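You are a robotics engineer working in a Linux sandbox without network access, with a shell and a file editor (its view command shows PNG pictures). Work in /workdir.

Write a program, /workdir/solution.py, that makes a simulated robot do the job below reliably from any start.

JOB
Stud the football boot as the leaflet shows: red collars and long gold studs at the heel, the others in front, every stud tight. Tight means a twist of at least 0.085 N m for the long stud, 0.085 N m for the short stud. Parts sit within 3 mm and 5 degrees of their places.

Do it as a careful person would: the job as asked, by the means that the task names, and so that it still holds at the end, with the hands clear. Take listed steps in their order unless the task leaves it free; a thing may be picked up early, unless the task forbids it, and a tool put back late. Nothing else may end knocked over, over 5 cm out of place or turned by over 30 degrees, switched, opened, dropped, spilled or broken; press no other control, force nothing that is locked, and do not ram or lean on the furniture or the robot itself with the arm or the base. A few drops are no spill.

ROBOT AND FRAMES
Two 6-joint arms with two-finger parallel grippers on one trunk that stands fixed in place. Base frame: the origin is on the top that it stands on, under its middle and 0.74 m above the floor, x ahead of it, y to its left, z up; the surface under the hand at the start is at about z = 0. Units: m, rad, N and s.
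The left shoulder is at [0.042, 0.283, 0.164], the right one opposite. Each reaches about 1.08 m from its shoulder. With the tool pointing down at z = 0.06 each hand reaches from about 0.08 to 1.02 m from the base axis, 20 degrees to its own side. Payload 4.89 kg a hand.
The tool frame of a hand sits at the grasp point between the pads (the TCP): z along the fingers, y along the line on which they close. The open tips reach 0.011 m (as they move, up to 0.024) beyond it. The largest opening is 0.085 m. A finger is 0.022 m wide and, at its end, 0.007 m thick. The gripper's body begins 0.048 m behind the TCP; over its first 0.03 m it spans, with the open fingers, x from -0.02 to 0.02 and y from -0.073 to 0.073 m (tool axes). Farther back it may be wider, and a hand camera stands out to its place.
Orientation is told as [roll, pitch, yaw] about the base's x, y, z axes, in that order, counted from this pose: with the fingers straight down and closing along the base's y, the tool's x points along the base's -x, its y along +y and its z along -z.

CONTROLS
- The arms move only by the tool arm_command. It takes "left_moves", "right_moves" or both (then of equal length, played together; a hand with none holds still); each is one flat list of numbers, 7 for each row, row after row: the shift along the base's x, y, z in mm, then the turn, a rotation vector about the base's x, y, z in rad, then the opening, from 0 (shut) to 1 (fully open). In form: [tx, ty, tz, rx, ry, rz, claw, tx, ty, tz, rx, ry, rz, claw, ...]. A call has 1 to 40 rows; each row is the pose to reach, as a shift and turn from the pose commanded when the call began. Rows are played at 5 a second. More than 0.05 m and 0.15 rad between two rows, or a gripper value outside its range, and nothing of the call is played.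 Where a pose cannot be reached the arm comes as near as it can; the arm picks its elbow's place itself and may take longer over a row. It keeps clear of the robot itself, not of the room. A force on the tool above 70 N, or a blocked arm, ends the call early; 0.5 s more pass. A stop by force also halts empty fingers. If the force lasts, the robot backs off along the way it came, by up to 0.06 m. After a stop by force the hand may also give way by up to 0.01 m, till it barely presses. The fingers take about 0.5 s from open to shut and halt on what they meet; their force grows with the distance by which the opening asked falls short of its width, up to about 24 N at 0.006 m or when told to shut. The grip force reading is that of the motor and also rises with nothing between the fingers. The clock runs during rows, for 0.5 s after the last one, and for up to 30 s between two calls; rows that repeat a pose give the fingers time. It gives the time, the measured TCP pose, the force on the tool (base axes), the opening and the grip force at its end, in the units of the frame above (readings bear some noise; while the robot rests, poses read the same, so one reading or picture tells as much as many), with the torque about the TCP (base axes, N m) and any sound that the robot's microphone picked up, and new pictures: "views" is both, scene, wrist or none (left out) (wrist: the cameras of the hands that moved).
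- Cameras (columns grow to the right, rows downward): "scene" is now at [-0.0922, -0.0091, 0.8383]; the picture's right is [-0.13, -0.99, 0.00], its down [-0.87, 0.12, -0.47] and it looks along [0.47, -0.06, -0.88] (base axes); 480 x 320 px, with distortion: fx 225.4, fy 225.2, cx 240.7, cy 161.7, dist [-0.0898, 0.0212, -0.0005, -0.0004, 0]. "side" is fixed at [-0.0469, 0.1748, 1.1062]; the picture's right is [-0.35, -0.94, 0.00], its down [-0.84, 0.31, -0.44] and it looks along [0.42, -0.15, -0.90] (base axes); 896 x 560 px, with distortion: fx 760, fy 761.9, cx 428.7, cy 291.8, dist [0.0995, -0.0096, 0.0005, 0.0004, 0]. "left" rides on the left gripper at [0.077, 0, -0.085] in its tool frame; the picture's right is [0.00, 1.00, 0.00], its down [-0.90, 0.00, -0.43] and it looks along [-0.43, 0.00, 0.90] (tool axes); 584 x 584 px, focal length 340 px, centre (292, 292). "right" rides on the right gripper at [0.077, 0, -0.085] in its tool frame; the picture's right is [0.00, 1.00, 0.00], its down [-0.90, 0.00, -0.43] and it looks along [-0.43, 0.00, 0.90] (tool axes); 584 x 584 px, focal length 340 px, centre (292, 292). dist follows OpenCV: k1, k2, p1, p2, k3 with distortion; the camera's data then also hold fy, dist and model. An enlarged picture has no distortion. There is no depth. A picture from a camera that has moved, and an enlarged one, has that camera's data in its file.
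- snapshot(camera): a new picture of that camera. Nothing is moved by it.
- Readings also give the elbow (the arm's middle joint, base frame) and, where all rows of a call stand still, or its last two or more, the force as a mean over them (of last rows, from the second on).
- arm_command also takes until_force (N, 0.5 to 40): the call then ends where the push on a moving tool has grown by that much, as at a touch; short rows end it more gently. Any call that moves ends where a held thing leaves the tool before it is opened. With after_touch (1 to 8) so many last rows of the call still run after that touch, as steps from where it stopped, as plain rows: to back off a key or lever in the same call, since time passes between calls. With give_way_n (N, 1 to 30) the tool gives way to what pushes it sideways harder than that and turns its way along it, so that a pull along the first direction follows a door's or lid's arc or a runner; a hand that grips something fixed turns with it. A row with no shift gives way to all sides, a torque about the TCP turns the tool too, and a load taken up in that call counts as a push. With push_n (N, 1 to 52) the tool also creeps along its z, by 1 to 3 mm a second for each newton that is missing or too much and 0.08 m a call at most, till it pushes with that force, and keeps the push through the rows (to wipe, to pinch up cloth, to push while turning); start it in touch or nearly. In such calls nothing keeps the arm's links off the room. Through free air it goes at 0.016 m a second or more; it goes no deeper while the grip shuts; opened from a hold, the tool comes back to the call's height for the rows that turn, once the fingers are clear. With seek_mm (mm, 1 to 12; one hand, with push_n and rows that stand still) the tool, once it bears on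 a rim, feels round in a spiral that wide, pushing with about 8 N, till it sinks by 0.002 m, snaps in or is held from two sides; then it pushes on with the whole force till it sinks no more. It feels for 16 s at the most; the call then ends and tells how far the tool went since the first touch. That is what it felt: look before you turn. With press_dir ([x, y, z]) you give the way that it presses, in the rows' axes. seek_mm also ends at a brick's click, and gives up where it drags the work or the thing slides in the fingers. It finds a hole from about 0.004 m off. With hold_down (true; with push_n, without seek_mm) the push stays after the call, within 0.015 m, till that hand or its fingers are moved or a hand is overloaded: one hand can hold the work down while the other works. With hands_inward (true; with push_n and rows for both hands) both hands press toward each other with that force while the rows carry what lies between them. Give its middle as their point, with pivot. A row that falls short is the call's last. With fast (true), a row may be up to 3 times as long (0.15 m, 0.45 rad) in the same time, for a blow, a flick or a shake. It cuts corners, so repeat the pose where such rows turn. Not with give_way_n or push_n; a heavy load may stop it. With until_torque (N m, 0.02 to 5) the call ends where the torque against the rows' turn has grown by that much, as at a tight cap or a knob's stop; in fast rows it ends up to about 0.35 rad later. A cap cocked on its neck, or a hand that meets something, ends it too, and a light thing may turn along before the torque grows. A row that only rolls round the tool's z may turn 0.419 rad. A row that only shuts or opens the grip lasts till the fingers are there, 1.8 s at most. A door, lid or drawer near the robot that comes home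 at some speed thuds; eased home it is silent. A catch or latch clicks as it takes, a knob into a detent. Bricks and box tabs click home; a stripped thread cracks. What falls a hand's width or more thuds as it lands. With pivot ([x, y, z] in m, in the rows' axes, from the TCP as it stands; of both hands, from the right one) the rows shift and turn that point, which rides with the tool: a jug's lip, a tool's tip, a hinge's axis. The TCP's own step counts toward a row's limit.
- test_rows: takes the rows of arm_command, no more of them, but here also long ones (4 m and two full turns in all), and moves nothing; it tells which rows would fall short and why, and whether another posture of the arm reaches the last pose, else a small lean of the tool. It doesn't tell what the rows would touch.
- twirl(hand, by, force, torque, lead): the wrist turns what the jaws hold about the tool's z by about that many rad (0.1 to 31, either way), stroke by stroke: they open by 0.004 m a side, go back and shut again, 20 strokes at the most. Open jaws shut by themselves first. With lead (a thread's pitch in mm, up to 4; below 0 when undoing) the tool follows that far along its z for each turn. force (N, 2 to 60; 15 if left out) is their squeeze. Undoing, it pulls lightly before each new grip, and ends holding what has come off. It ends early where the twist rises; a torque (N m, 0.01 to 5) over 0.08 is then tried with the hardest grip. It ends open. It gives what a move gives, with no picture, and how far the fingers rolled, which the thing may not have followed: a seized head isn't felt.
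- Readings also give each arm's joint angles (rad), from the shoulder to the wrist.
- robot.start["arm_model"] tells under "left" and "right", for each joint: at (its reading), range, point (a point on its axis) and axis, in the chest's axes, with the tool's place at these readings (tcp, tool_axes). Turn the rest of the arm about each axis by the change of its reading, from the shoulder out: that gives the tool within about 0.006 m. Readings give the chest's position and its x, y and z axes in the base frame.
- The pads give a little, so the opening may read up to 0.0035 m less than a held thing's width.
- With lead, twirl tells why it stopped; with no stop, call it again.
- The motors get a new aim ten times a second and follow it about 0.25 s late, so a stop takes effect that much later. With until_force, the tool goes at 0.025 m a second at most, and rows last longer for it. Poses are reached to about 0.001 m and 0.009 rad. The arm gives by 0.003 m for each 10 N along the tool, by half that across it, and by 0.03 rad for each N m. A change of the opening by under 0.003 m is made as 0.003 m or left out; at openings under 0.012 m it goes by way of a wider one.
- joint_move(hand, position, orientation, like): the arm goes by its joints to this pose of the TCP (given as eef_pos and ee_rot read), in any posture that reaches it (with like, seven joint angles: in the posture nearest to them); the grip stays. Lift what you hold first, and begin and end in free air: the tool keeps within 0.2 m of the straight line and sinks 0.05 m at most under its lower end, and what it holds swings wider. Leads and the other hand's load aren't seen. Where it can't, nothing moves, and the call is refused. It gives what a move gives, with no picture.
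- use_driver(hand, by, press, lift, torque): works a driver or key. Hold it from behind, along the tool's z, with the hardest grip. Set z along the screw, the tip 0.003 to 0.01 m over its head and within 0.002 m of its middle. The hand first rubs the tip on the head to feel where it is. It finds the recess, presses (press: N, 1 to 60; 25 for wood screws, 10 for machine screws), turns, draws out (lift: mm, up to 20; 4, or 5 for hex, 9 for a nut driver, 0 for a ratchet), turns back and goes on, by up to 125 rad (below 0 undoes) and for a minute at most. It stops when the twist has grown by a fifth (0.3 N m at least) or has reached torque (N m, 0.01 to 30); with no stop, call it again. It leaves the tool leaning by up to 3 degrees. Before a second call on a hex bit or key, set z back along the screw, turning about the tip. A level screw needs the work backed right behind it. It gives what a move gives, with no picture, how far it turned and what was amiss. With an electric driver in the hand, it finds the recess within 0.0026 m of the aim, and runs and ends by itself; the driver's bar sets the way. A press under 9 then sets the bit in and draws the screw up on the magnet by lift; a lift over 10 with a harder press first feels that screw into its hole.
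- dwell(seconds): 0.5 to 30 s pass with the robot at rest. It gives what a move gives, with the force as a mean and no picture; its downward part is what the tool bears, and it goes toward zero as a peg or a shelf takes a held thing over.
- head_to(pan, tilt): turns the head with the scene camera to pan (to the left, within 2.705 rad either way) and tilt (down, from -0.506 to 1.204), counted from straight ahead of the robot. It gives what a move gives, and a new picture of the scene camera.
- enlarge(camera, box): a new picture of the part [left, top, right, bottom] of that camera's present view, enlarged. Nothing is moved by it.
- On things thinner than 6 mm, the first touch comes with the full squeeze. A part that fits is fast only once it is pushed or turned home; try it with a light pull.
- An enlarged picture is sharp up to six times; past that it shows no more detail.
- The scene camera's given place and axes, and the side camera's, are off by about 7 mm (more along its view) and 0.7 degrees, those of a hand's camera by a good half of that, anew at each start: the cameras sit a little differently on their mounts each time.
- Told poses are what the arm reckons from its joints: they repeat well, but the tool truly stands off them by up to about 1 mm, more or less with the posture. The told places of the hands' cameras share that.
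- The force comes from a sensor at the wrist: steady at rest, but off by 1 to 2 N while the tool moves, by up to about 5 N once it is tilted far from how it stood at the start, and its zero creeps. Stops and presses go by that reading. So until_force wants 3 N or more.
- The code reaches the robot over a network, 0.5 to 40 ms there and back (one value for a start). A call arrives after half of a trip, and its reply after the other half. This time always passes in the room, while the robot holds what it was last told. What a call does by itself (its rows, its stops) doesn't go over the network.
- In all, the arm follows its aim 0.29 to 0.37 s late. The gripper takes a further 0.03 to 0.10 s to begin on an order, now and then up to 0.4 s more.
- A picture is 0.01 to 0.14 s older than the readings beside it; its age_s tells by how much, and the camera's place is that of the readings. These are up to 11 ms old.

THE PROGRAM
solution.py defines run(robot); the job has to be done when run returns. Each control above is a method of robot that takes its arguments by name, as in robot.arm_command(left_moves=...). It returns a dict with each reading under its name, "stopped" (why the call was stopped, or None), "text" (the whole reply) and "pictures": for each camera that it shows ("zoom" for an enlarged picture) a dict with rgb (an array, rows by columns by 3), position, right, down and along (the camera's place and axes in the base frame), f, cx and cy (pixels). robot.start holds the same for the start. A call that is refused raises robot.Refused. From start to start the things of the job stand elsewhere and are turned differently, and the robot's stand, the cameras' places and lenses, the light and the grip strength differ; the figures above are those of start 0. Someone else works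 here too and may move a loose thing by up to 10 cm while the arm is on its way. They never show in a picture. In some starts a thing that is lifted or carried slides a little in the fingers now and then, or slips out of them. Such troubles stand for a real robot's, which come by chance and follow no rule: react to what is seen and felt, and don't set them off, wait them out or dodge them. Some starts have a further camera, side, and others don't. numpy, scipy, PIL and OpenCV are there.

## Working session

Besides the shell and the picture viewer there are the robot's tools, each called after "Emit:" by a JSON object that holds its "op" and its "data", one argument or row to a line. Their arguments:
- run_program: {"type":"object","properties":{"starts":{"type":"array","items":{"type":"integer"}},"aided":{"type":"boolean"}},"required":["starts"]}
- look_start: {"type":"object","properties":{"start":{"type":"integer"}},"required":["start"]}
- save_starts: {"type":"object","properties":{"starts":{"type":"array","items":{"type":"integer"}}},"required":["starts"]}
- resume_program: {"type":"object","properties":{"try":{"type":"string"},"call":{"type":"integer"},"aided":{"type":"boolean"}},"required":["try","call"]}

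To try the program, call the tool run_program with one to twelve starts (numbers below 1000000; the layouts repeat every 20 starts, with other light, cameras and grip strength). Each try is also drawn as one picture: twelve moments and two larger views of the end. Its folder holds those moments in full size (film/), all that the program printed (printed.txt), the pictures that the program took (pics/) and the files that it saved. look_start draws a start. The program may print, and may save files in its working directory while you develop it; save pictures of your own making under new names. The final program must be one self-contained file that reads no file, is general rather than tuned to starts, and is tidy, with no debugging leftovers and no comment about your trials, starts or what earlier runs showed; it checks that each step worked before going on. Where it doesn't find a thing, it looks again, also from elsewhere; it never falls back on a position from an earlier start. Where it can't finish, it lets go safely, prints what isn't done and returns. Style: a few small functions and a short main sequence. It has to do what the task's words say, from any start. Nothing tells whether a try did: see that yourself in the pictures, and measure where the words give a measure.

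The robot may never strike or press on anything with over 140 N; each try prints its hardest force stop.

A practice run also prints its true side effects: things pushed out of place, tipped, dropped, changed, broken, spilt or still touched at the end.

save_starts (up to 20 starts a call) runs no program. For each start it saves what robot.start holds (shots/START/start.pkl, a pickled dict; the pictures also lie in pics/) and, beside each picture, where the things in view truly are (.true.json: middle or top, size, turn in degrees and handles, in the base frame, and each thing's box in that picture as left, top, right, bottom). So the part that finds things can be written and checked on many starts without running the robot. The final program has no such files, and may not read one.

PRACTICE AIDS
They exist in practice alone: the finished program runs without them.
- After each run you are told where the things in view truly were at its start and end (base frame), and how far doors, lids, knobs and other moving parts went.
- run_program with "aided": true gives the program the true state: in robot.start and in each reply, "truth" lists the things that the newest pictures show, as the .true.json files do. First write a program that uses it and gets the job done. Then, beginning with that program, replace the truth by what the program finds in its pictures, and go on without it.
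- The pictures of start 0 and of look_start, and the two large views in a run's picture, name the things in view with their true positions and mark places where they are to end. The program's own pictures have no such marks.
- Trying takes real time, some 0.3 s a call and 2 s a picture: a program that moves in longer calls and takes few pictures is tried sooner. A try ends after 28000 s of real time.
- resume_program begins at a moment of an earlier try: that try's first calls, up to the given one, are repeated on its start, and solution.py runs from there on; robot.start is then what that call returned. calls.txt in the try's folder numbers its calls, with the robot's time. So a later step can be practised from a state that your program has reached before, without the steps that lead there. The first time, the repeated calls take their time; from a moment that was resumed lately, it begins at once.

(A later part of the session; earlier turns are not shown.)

Emit:
{"op": "run_program", "data": {
  "starts": [300,301,302,303,304,305,306,307,308,309,310,311]
}}

```text
start 300: the program ran to its end; ended at 1408 s after 399 calls; force stops 0; side effects: none; picture: runs/025_start300/film.png
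truly, at the start (base frame, m): football boot middle [0.306, -0.011, 0.086], turned -74.0 degrees; red stud collar middle [0.31, 0.273, 0.014], turned -91.0 degrees; red stud collar middle [0.249, 0.183, 0.014], turned -91.0 degrees; yellow stud collar middle [0.25, 0.273, 0.014], turned -91.0 degrees; yellow stud collar middle [0.249, 0.228, 0.014], turned -91.0 degrees; yellow stud collar middle [0.309, 0.228, 0.014], turned -91.0 degrees; yellow stud collar middle [0.309, 0.183, 0.014], turned -91.0 degrees; long stud middle [0.26, -0.288, 0.025], turned -87.0 degrees; long stud middle [0.322, -0.331, 0.025], turned -87.0 degrees; short stud middle [0.258, -0.243, 0.023], turned -87.0 degrees; short stud middle [0.318, -0.241, 0.023], turned -87.0 degrees; short stud middle [0.32, -0.286, 0.023], turned -87.0 degrees; short stud middle [0.262, -0.333, 0.023], turned -87.0 degrees; boot leaflet middle [0.514, 0.36, 0.133], turned -91.0 degrees; collar board middle [0.279, 0.228, 0.005], turned -91.0 degrees; yellow duster middle [0.372, -0.528, 0.022], its own corners [[0.342, -0.574, 0.001], [0.257, -0.515, 0.001], [0.408, -0.556, 0.052], [0.43, -0.611, 0.001]], 20% lying open
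truly, at the end (base frame, m): football boot middle [0.306, -0.013, 0.086], turned -74.0 degrees; red stud collar middle [0.26, 0.076, 0.169], turned -90.0 degrees; red stud collar middle [0.299, 0.087, 0.169], turned -61.0 degrees; yellow stud collar middle [0.341, -0.034, 0.169], turned -91.0 degrees; yellow stud collar middle [0.286, -0.049, 0.169], turned -92.0 degrees; yellow stud collar middle [0.35, -0.088, 0.169], turned -91.0 degrees; yellow stud collar middle [0.308, -0.1, 0.169], turned -104.0 degrees; long stud middle [0.3, 0.087, 0.178], turned 85.0 degrees; long stud middle [0.259, 0.076, 0.178], turned 83.0 degrees; short stud middle [0.35, -0.089, 0.176], turned 85.0 degrees; short stud middle [0.307, -0.101, 0.176], turned 83.0 degrees; short stud middle [0.286, -0.049, 0.176], turned 84.0 degrees; short stud middle [0.342, -0.034, 0.176], turned 85.0 degrees

start 301: the program ran to its end; ended at 1365 s after 409 calls; force stops 0; side effects: none; picture: runs/025_start301/film.png
truly, at the start (base frame, m): football boot middle [0.352, 0.093, 0.086], turned -82.0 degrees; red stud collar middle [0.348, 0.377, 0.014], turned -171.0 degrees; red stud collar middle [0.324, 0.275, 0.014], turned -49.0 degrees; yellow stud collar middle [0.305, 0.375, 0.014], turned -90.0 degrees; yellow stud collar middle [0.305, 0.33, 0.014], turned -90.0 degrees; yellow stud collar middle [0.365, 0.33, 0.014], turned -90.0 degrees; yellow stud collar middle [0.365, 0.285, 0.014], turned -90.0 degrees; long stud middle [0.309, -0.192, 0.025], turned -88.0 degrees; long stud middle [0.371, -0.234, 0.025], turned -88.0 degrees; short stud middle [0.308, -0.147, 0.023], turned -88.0 degrees; short stud middle [0.368, -0.145, 0.023], turned -88.0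 degrees; short stud middle [0.369, -0.19, 0.023], turned -88.0 degrees; short stud middle [0.311, -0.237, 0.023], turned -88.0 degrees; boot leaflet middle [0.57, 0.38, 0.133], turned -91.0 degrees; stud board middle [0.339, -0.191, 0.01], turned -88.0 degrees; collar board middle [0.335, 0.33, 0.005], turned -90.0 degrees
truly, at the end (base frame, m): football boot middle [0.353, 0.092, 0.086], turned -82.0 degrees; red stud collar middle [0.318, 0.186, 0.169], turned -171.0 degrees; red stud collar middle [0.361, 0.192, 0.169], turned -108.0 degrees; yellow stud collar middle [0.343, 0.005, 0.169], turned -96.0 degrees; yellow stud collar middle [0.329, 0.058, 0.169], turned -90.0 degrees; yellow stud collar middle [0.385, 0.066, 0.169], turned -113.0 degrees; yellow stud collar middle [0.386, 0.011, 0.169], turned -117.0 degrees; long stud middle [0.36, 0.192, 0.178], turned 85.0 degrees; long stud middle [0.318, 0.186, 0.178], turned 95.0 degrees; short stud middle [0.386, 0.01, 0.176], turned 84.0 degrees; short stud middle [0.328, 0.058, 0.176], turned 84.0 degrees; short stud middle [0.385, 0.066, 0.176], turned 84.0 degrees; short stud middle [0.343, 0.004, 0.176], turned 84.0 degrees
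yellow collar for socket 3: it is not between the fingers

start 302: the program ran to its end; ended at 1409 s after 395 calls; force stops 0; side effects: none; picture: runs/025_start302/film.png
truly, at the start (base frame, m): football boot middle [0.284, 0.022, 0.086], turned -98.0 degrees; red stud collar middle [0.315, 0.325, 0.014], turned -90.0 degrees; red stud collar middle [0.255, 0.235, 0.014], turned -90.0 degrees; yellow stud collar middle [0.255, 0.325, 0.014], turned -90.0 degrees; yellow stud collar middle [0.243, 0.273, 0.014], turned -170.0 degrees; yellow stud collar middle [0.315, 0.28, 0.014], turned -90.0 degrees; yellow stud collar middle [0.315, 0.235, 0.014], turned -90.0 degrees; long stud middle [0.248, -0.238, 0.025], turned -91.0 degrees; long stud middle [0.307, -0.283, 0.025], turned -91.0 degrees; short stud middle [0.248, -0.193, 0.023], turned -91.0 degrees; short stud middle [0.308, -0.193, 0.023], turned -91.0 degrees; short stud middle [0.308, -0.238, 0.023], turned -91.0 degrees; short stud middle [0.247, -0.283, 0.023], turned -91.0 degrees; boot leaflet middle [0.494, 0.334, 0.133], turned -97.0 degrees; collar board middle [0.285, 0.28, 0.005], turned -90.0 degrees; stud board middle [0.278, -0.238, 0.01], turned -91.0 degrees
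truly, at the end (base frame, m): football boot middle [0.283, 0.02, 0.086], turned -98.0 degrees; red stud collar middle [0.317, 0.115, 0.169], turned -88.0 degrees; red stud collar middle [0.276, 0.12, 0.169], turned -90.0 degrees; yellow stud collar middle [0.25, -0.06, 0.169], turned -91.0 degrees; yellow stud collar middle [0.294, -0.066, 0.169], turned -170.0 degrees; yellow stud collar middle [0.251, -0.005, 0.169], turned -90.0 degrees; yellow stud collar middle [0.308, -0.013, 0.169], turned -120.0 degrees; long stud middle [0.276, 0.12, 0.178], turned 86.0 degrees; long stud middle [0.317, 0.115, 0.178], turned 87.0 degrees; short stud middle [0.293, -0.067, 0.176], turned 24.0 degrees; short stud middle [0.25, -0.005, 0.176], turned 86.0 degrees; short stud middle [0.25, -0.061, 0.176], turned 86.0 degrees; short stud middle [0.308, -0.013, 0.176], turned 86.0 degrees

start 303: the program ran to its end; ended at 1396 s after 404 calls; force stops 0; side effects: none; picture: runs/025_start303/film.png
truly, at the start (base frame, m): football boot middle [0.287, 0.008, 0.086], turned 157.0 degrees; red stud collar middle [0.317, 0.306, 0.014], turned -95.0 degrees; red stud collar middle [0.249, 0.222, 0.014], turned -95.0 degrees; yellow stud collar middle [0.257, 0.312, 0.014], turned -95.0 degrees; yellow stud collar middle [0.253, 0.267, 0.014], turned -95.0 degrees; yellow stud collar middle [0.313, 0.262, 0.014], turned -95.0 degrees; yellow stud collar middle [0.308, 0.217, 0.014], turned -95.0 degrees; long stud middle [0.259, -0.219, 0.025], turned -84.0 degrees; long stud middle [0.323, -0.258, 0.025], turned -84.0 degrees; short stud middle [0.254, -0.175, 0.023], turned -84.0 degrees; short stud middle [0.314, -0.169, 0.023], turned -84.0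 degrees; short stud middle [0.319, -0.214, 0.023], turned -84.0 degrees; short stud middle [0.263, -0.264, 0.023], turned -84.0 degrees; boot leaflet middle [0.488, 0.351, 0.133], turned -88.0 degrees; collar board middle [0.283, 0.264, 0.005], turned -95.0 degrees
truly, at the end (base frame, m): football boot middle [0.286, 0.008, 0.086], turned 157.0 degrees; red stud collar middle [0.384, -0.011, 0.169], turned -96.0 degrees; red stud collar middle [0.368, -0.05, 0.169], turned -87.0 degrees; yellow stud collar middle [0.248, -0.007, 0.169], turned -81.0 degrees; yellow stud collar middle [0.27, 0.047, 0.169], turned -96.0 degrees; yellow stud collar middle [0.2, 0.021, 0.169], turned -96.0 degrees; yellow stud collar middle [0.217, 0.062, 0.169], turned -95.0 degrees; long stud middle [0.368, -0.05, 0.178], turned 86.0 degrees; long stud middle [0.385, -0.011, 0.178], turned 87.0 degrees; short stud middle [0.247, -0.007, 0.176], turned 87.0 degrees; short stud middle [0.27, 0.046, 0.176], turned 85.0 degrees; short stud middle [0.199, 0.021, 0.176], turned 85.0 degrees; short stud middle [0.217, 0.061, 0.176], turned 86.0 degrees
red collar for socket 1: it is not between the fingers

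start 304: the program ran to its end; ended at 1404 s after 396 calls; force stops 0; side effects: none; picture: runs/025_start304/film.png
truly, at the start (base frame, m): football boot middle [0.275, 0.132, 0.086], turned -74.0 degrees; red stud collar middle [0.312, 0.441, 0.014], turned -4.0 degrees; red stud collar middle [0.255, 0.335, 0.014], turned -90.0 degrees; yellow stud collar middle [0.255, 0.425, 0.014], turned -90.0 degrees; yellow stud collar middle [0.255, 0.38, 0.014], turned -90.0 degrees; yellow stud collar middle [0.301, 0.373, 0.014], turned -25.0 degrees; yellow stud collar middle [0.315, 0.335, 0.014], turned -90.0 degrees; long stud middle [0.257, -0.112, 0.025], turned -97.0 degrees; long stud middle [0.311, -0.164, 0.025], turned -97.0 degrees; short stud middle [0.263, -0.068, 0.023], turned -97.0 degrees; short stud middle [0.322, -0.075, 0.023], turned -97.0 degrees; short stud middle [0.317, -0.12, 0.023], turned -97.0 degrees; short stud middle [0.251, -0.157, 0.023], turned -97.0 degrees; stud board middle [0.287, -0.116, 0.01], turned -97.0 degrees
truly, at the end (base frame, m): football boot middle [0.276, 0.13, 0.086], turned -74.0 degrees; red stud collar middle [0.229, 0.218, 0.169], turned -3.0 degrees; red stud collar middle [0.27, 0.23, 0.169], turned -119.0 degrees; yellow stud collar middle [0.257, 0.093, 0.169], turned -91.0 degrees; yellow stud collar middle [0.312, 0.109, 0.169], turned -71.0 degrees; yellow stud collar middle [0.279, 0.042, 0.169], turned -41.0 degrees; yellow stud collar middle [0.321, 0.054, 0.169], turned -90.0 degrees; long stud middle [0.229, 0.218, 0.178], turned 87.0 degrees; long stud middle [0.269, 0.23, 0.178], turned 87.0 degrees; short stud middle [0.256, 0.093, 0.176], turned 27.0 degrees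; short stud middle [0.312, 0.109, 0.176], turned 26.0 degrees; short stud middle [0.32, 0.054, 0.176], turned 87.0 degrees; short stud middle [0.278, 0.042, 0.176], turned 86.0 degrees

start 305: the program ran to its end; ended at 1398 s after 400 calls; force stops 0; side effects: none; picture: runs/025_start305/film.png
truly, at the start (base frame, m): football boot middle [0.208, 0.033, 0.086], turned -128.0 degrees; red stud collar middle [0.265, 0.325, 0.014], turned -90.0 degrees; red stud collar middle [0.205, 0.235, 0.014], turned -90.0 degrees; yellow stud collar middle [0.194, 0.344, 0.014], turned -47.0 degrees; yellow stud collar middle [0.205, 0.28, 0.014], turned -90.0 degrees; yellow stud collar middle [0.265, 0.28, 0.014], turned -90.0 degrees; yellow stud collar middle [0.263, 0.219, 0.014], turned -94.0 degrees; long stud middle [0.211, -0.238, 0.025], turned -90.0 degrees; long stud middle [0.271, -0.283, 0.025], turned -90.0 degrees; short stud middle [0.211, -0.193, 0.023], turned -90.0 degrees; short stud middle [0.271, -0.193, 0.023], turned -90.0 degrees; short stud middle [0.271, -0.238, 0.023], turned -90.0 degrees; short stud middle [0.211, -0.283, 0.023], turned -90.0 degrees; boot leaflet middle [0.464, 0.374, 0.133], turned -90.0 degrees
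truly, at the end (base frame, m): football boot middle [0.207, 0.032, 0.086], turned -127.0 degrees; red stud collar middle [0.283, 0.097, 0.169], turned -90.0 degrees; red stud collar middle [0.25, 0.122, 0.169], turned -89.0 degrees; yellow stud collar middle [0.173, -0.049, 0.169], turned -30.0 degrees; yellow stud collar middle [0.212, -0.009, 0.169], turned -60.0 degrees; yellow stud collar middle [0.166, 0.025, 0.169], turned -89.0 degrees; yellow stud collar middle [0.139, -0.022, 0.169], turned -64.0 degrees; long stud middle [0.25, 0.122, 0.178], turned 86.0 degrees; long stud middle [0.283, 0.097, 0.178], turned 86.0 degrees; short stud middle [0.166, 0.026, 0.176], turned 87.0 degrees; short stud middle [0.173, -0.049, 0.176], turned 85.0 degrees; short stud middle [0.138, -0.022, 0.176], turned 86.0 degrees; short stud middle [0.212, -0.01, 0.176], turned 12.0 degrees

start 306: the program ran to its end; ended at 1368 s after 392 calls; force stops 0; side effects: none; picture: runs/025_start306/film.png
truly, at the start (base frame, m): football boot middle [0.301, -0.006, 0.086], turned -87.0 degrees; red stud collar middle [0.31, 0.329, 0.014], turned -92.0 degrees; red stud collar middle [0.248, 0.241, 0.014], turned -92.0 degrees; yellow stud collar middle [0.25, 0.331, 0.014], turned -92.0 degrees; yellow stud collar middle [0.249, 0.286, 0.014], turned -92.0 degrees; yellow stud collar middle [0.309, 0.284, 0.014], turned -92.0 degrees; yellow stud collar middle [0.308, 0.239, 0.014], turned -92.0 degrees; long stud middle [0.25, -0.245, 0.025], turned -84.0 degrees; long stud middle [0.314, -0.284, 0.025], turned -84.0 degrees; short stud middle [0.246, -0.201, 0.023], turned -84.0 degrees; short stud middle [0.305, -0.195, 0.023], turned -84.0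 degrees; short stud middle [0.31, -0.239, 0.023], turned -84.0 degrees; short stud middle [0.255, -0.29, 0.023], turned -84.0 degrees; boot leaflet middle [0.516, 0.339, 0.133], turned -87.0 degrees; stud board middle [0.28, -0.242, 0.01], turned -84.0 degrees
truly, at the end (base frame, m): football boot middle [0.301, -0.008, 0.086], turned -87.0 degrees; red stud collar middle [0.274, 0.089, 0.169], turned -92.0 degrees; red stud collar middle [0.316, 0.091, 0.169], turned -91.0 degrees; yellow stud collar middle [0.332, -0.036, 0.169], turned -92.0 degrees; yellow stud collar middle [0.284, -0.094, 0.169], turned -92.0 degrees; yellow stud collar middle [0.274, -0.039, 0.169], turned -92.0 degrees; yellow stud collar middle [0.328, -0.091, 0.169], turned -92.0 degrees; long stud middle [0.274, 0.089, 0.178], turned 85.0 degrees; long stud middle [0.316, 0.091, 0.178], turned 85.0 degrees; short stud middle [0.331, -0.036, 0.176], turned 85.0 degrees; short stud middle [0.327, -0.091, 0.176], turned 23.0 degrees; short stud middle [0.284, -0.094, 0.176], turned 85.0 degrees; short stud middle [0.273, -0.039, 0.176], turned 89.0 degrees

start 307: the program ran to its end; ended at 1388 s after 394 calls; force stops 0; side effects: none; picture: runs/025_start307/film.png
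truly, at the start (base frame, m): football boot middle [0.357, 0.09, 0.086], turned -1.0 degrees; red stud collar middle [0.364, 0.3, 0.014], turned -89.0 degrees; red stud collar middle [0.306, 0.21, 0.014], turned -89.0 degrees; yellow stud collar middle [0.312, 0.304, 0.014], turned 56.0 degrees; yellow stud collar middle [0.305, 0.255, 0.014], turned -89.0 degrees; yellow stud collar middle [0.365, 0.255, 0.014], turned -89.0 degrees; yellow stud collar middle [0.366, 0.21, 0.014], turned -89.0 degrees; long stud middle [0.296, -0.219, 0.025], turned -90.0 degrees; long stud middle [0.356, -0.264, 0.025], turned -90.0 degrees; short stud middle [0.296, -0.174, 0.023], turned -90.0 degrees; short stud middle [0.356, -0.174, 0.023], turned -90.0 degrees; short stud middle [0.356, -0.219, 0.023], turned -90.0 degrees; short stud middle [0.296, -0.264, 0.023], turned -90.0 degrees; boot leaflet middle [0.568, 0.398, 0.133], turned -92.0 degrees; stud board middle [0.326, -0.219, 0.01], turned -90.0 degrees
truly, at the end (base frame, m): football boot middle [0.357, 0.088, 0.086], turned -1.0 degrees; red stud collar middle [0.259, 0.111, 0.169], turned -67.0 degrees; red stud collar middle [0.259, 0.069, 0.169], turned -60.0 degrees; yellow stud collar middle [0.442, 0.065, 0.169], turned 57.0 degrees; yellow stud collar middle [0.387, 0.117, 0.169], turned -89.0 degrees; yellow stud collar middle [0.386, 0.059, 0.169], turned -80.0 degrees; yellow stud collar middle [0.442, 0.109, 0.169], turned -44.0 degrees; long stud middle [0.259, 0.112, 0.178], turned 85.0 degrees; long stud middle [0.259, 0.07, 0.178], turned 84.0 degrees; short stud middle [0.441, 0.065, 0.176], turned 85.0 degrees; short stud middle [0.442, 0.109, 0.176], turned 85.0 degrees; short stud middle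 [0.386, 0.059, 0.176], turned 86.0 degrees; short stud middle [0.388, 0.117, 0.176], turned 83.0 degrees

start 308: the program ran to its end; ended at 1416 s after 404 calls; force stops 0; side effects: none; picture: runs/025_start308/film.png
truly, at the start (base frame, m): football boot middle [0.308, 0.009, 0.086], turned 167.0 degrees; red stud collar middle [0.349, 0.283, 0.014], turned -108.0 degrees; red stud collar middle [0.315, 0.185, 0.014], turned 159.0 degrees; yellow stud collar middle [0.303, 0.267, 0.014], turned -91.0 degrees; yellow stud collar middle [0.302, 0.222, 0.014], turned -91.0 degrees; yellow stud collar middle [0.362, 0.221, 0.014], turned -91.0 degrees; yellow stud collar middle [0.361, 0.176, 0.014], turned -91.0 degrees; long stud middle [0.305, -0.268, 0.025], turned -90.0 degrees; long stud middle [0.364, -0.314, 0.025], turned -90.0 degrees; short stud middle [0.305, -0.223, 0.023], turned -90.0 degrees; short stud middle [0.365, -0.224, 0.023], turned -90.0 degrees; short stud middle [0.365, -0.269, 0.023], turned -90.0 degrees; short stud middle [0.304, -0.313, 0.023], turned -90.0 degrees; boot leaflet middle [0.571, 0.339, 0.133], turned -90.0 degrees; stud board middle [0.335, -0.269, 0.01], turned -90.0 degrees; collar board middle [0.332, 0.221, 0.005], turned -91.0 degrees
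truly, at the end (base frame, m): football boot middle [0.306, 0.009, 0.086], turned 167.0 degrees; red stud collar middle [0.406, 0.007, 0.169], turned -109.0 degrees; red stud collar middle [0.396, -0.034, 0.169], turned 175.0 degrees; yellow stud collar middle [0.283, 0.043, 0.169], turned -119.0 degrees; yellow stud collar middle [0.27, -0.013, 0.169], turned -91.0 degrees; yellow stud collar middle [0.218, 0.007, 0.169], turned -91.0 degrees; yellow stud collar middle [0.229, 0.049, 0.169], turned -90.0 degrees; long stud middle [0.397, -0.034, 0.178], turned 86.0 degrees; long stud middle [0.406, 0.007, 0.178], turned 86.0 degrees; short stud middle [0.218, 0.006, 0.176], turned 86.0 degrees; short stud middle [0.228, 0.049, 0.176], turned 85.0 degrees; short stud middle [0.283, 0.044, 0.176], turned 86.0 degrees; short stud middle [0.27, -0.013, 0.176], turned 85.0 degrees
yellow collar for socket 4: it is no longer where it was seen

start 309: the program ran to its end; ended at 1415 s after 410 calls; force stops 0; side effects: none; picture: runs/025_start309/film.png
truly, at the start (base frame, m): football boot middle [0.237, -0.024, 0.086], turned -95.0 degrees; red stud collar middle [0.259, 0.278, 0.014], turned -86.0 degrees; red stud collar middle [0.206, 0.184, 0.014], turned -86.0 degrees; yellow stud collar middle [0.199, 0.274, 0.014], turned -86.0 degrees; yellow stud collar middle [0.202, 0.229, 0.014], turned -86.0 degrees; yellow stud collar middle [0.258, 0.241, 0.014], turned 34.0 degrees; yellow stud collar middle [0.265, 0.189, 0.014], turned -86.0 degrees; long stud middle [0.202, -0.262, 0.025], turned -96.0 degrees; long stud middle [0.257, -0.313, 0.025], turned -96.0 degrees; short stud middle [0.206, -0.217, 0.023], turned -96.0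 degrees; short stud middle [0.266, -0.223, 0.023], turned -96.0 degrees; short stud middle [0.262, -0.268, 0.023], turned -96.0 degrees; short stud middle [0.197, -0.306, 0.023], turned -96.0 degrees; boot leaflet middle [0.448, 0.345, 0.133], turned -91.0 degrees
truly, at the end (base frame, m): football boot middle [0.236, -0.025, 0.086], turned -95.0 degrees; red stud collar middle [0.223, 0.074, 0.169], turned -94.0 degrees; red stud collar middle [0.265, 0.071, 0.169], turned -97.0 degrees; yellow stud collar middle [0.205, -0.053, 0.169], turned -60.0 degrees; yellow stud collar middle [0.206, -0.108, 0.169], turned -89.0 degrees; yellow stud collar middle [0.263, -0.058, 0.169], turned 34.0 degrees; yellow stud collar middle [0.251, -0.112, 0.169], turned -134.0 degrees; long stud middle [0.265, 0.071, 0.178], turned 25.0 degrees; long stud middle [0.223, 0.074, 0.178], turned 86.0 degrees; short stud middle [0.204, -0.053, 0.176], turned 143.0 degrees; short stud middle [0.207, -0.108, 0.176], turned 84.0 degrees; short stud middle [0.251, -0.112, 0.176], turned 84.0 degrees; short stud middle [0.262, -0.057, 0.176], turned 23.0 degrees
red collar for socket 1: it is not between the fingers

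start 310: the program ran to its end; ended at 1384 s after 399 calls; force stops 0; side effects: none; picture: runs/025_start310/film.png
truly, at the start (base frame, m): football boot middle [0.235, -0.026, 0.086], turned 33.0 degrees; red stud collar middle [0.271, 0.274, 0.014], turned -95.0 degrees; red stud collar middle [0.203, 0.189, 0.014], turned -95.0 degrees; yellow stud collar middle [0.229, 0.283, 0.014], turned -99.0 degrees; yellow stud collar middle [0.207, 0.234, 0.014], turned -95.0 degrees; yellow stud collar middle [0.267, 0.229, 0.014], turned -95.0 degrees; yellow stud collar middle [0.274, 0.175, 0.014], turned 34.0 degrees; long stud middle [0.198, -0.26, 0.025], turned -88.0 degrees; long stud middle [0.259, -0.303, 0.025], turned -88.0 degrees; short stud middle [0.196, -0.216, 0.023], turned -88.0 degrees; short stud middle [0.256, -0.213, 0.023], turned -88.0 degrees; short stud middle [0.258, -0.258, 0.023], turned -88.0 degrees; short stud middle [0.2, -0.305, 0.023], turned -88.0 degrees; boot leaflet middle [0.471, 0.344, 0.133], turned -81.0 degrees
truly, at the end (base frame, m): football boot middle [0.235, -0.027, 0.086], turned 32.0 degrees; red stud collar middle [0.163, -0.096, 0.169], turned -96.0 degrees; red stud collar middle [0.14, -0.062, 0.169], turned -96.0 degrees; yellow stud collar middle [0.275, -0.035, 0.169], turned -100.0 degrees; yellow stud collar middle [0.295, 0.037, 0.169], turned -95.0 degrees; yellow stud collar middle [0.245, 0.014, 0.169], turned -96.0 degrees; yellow stud collar middle [0.318, 0.0, 0.169], turned 33.0 degrees; long stud middle [0.141, -0.061, 0.178], turned 84.0 degrees; long stud middle [0.163, -0.097, 0.178], turned 83.0 degrees; short stud middle [0.275, -0.035, 0.176], turned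 85.0 degrees; short stud middle [0.318, 0.0, 0.176], turned 85.0 degrees; short stud middle [0.244, 0.014, 0.176], turned 85.0 degrees; short stud middle [0.295, 0.037, 0.176], turned 22.0 degrees

start 311: the program ran to its end; ended at 1384 s after 407 calls; force stops 0; side effects: none; picture: runs/025_start311/film.png
truly, at the start (base frame, m): football boot middle [0.263, 0.03, 0.086], turned 6.0 degrees; red stud collar middle [0.259, 0.283, 0.014], turned -90.0 degrees; red stud collar middle [0.199, 0.193, 0.014], turned -90.0 degrees; yellow stud collar middle [0.199, 0.283, 0.014], turned -90.0 degrees; yellow stud collar middle [0.199, 0.238, 0.014], turned -90.0 degrees; yellow stud collar middle [0.259, 0.238, 0.014], turned -90.0 degrees; yellow stud collar middle [0.246, 0.188, 0.014], turned -8.0 degrees; long stud middle [0.206, -0.287, 0.025], turned -89.0 degrees; long stud middle [0.267, -0.33, 0.025], turned -89.0 degrees; short stud middle [0.204, -0.242, 0.023], turned -89.0 degrees; short stud middle [0.264, -0.24, 0.023], turned -89.0 degrees; short stud middle [0.265, -0.285, 0.023], turned -89.0 degrees; short stud middle [0.207, -0.331, 0.023], turned -89.0 degrees; boot leaflet middle [0.45, 0.352, 0.133], turned -86.0 degrees; collar board middle [0.229, 0.238, 0.005], turned -90.0 degrees
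truly, at the end (base frame, m): football boot middle [0.262, 0.029, 0.086], turned 6.0 degrees; red stud collar middle [0.167, -0.002, 0.169], turned -69.0 degrees; red stud collar middle [0.162, 0.04, 0.169], turned -90.0 degrees; yellow stud collar middle [0.29, 0.06, 0.169], turned -61.0 degrees; yellow stud collar middle [0.345, 0.059, 0.169], turned -75.0 degrees; yellow stud collar middle [0.349, 0.015, 0.169], turned -91.0 degrees; yellow stud collar middle [0.295, 0.003, 0.169], turned -2.0 degrees; long stud middle [0.163, 0.04, 0.178], turned 84.0 degrees; long stud middle [0.167, -0.002, 0.178], turned 85.0 degrees; short stud middle [0.295, 0.003, 0.176], turned 93.0 degrees; short stud middle [0.349, 0.015, 0.176], turned 83.0 degrees; short stud middle [0.345, 0.059, 0.176], turned 85.0 degrees; short stud middle [0.289, 0.06, 0.176], turned 24.0 degrees
red collar for socket 2: it is no longer where it was seen
```

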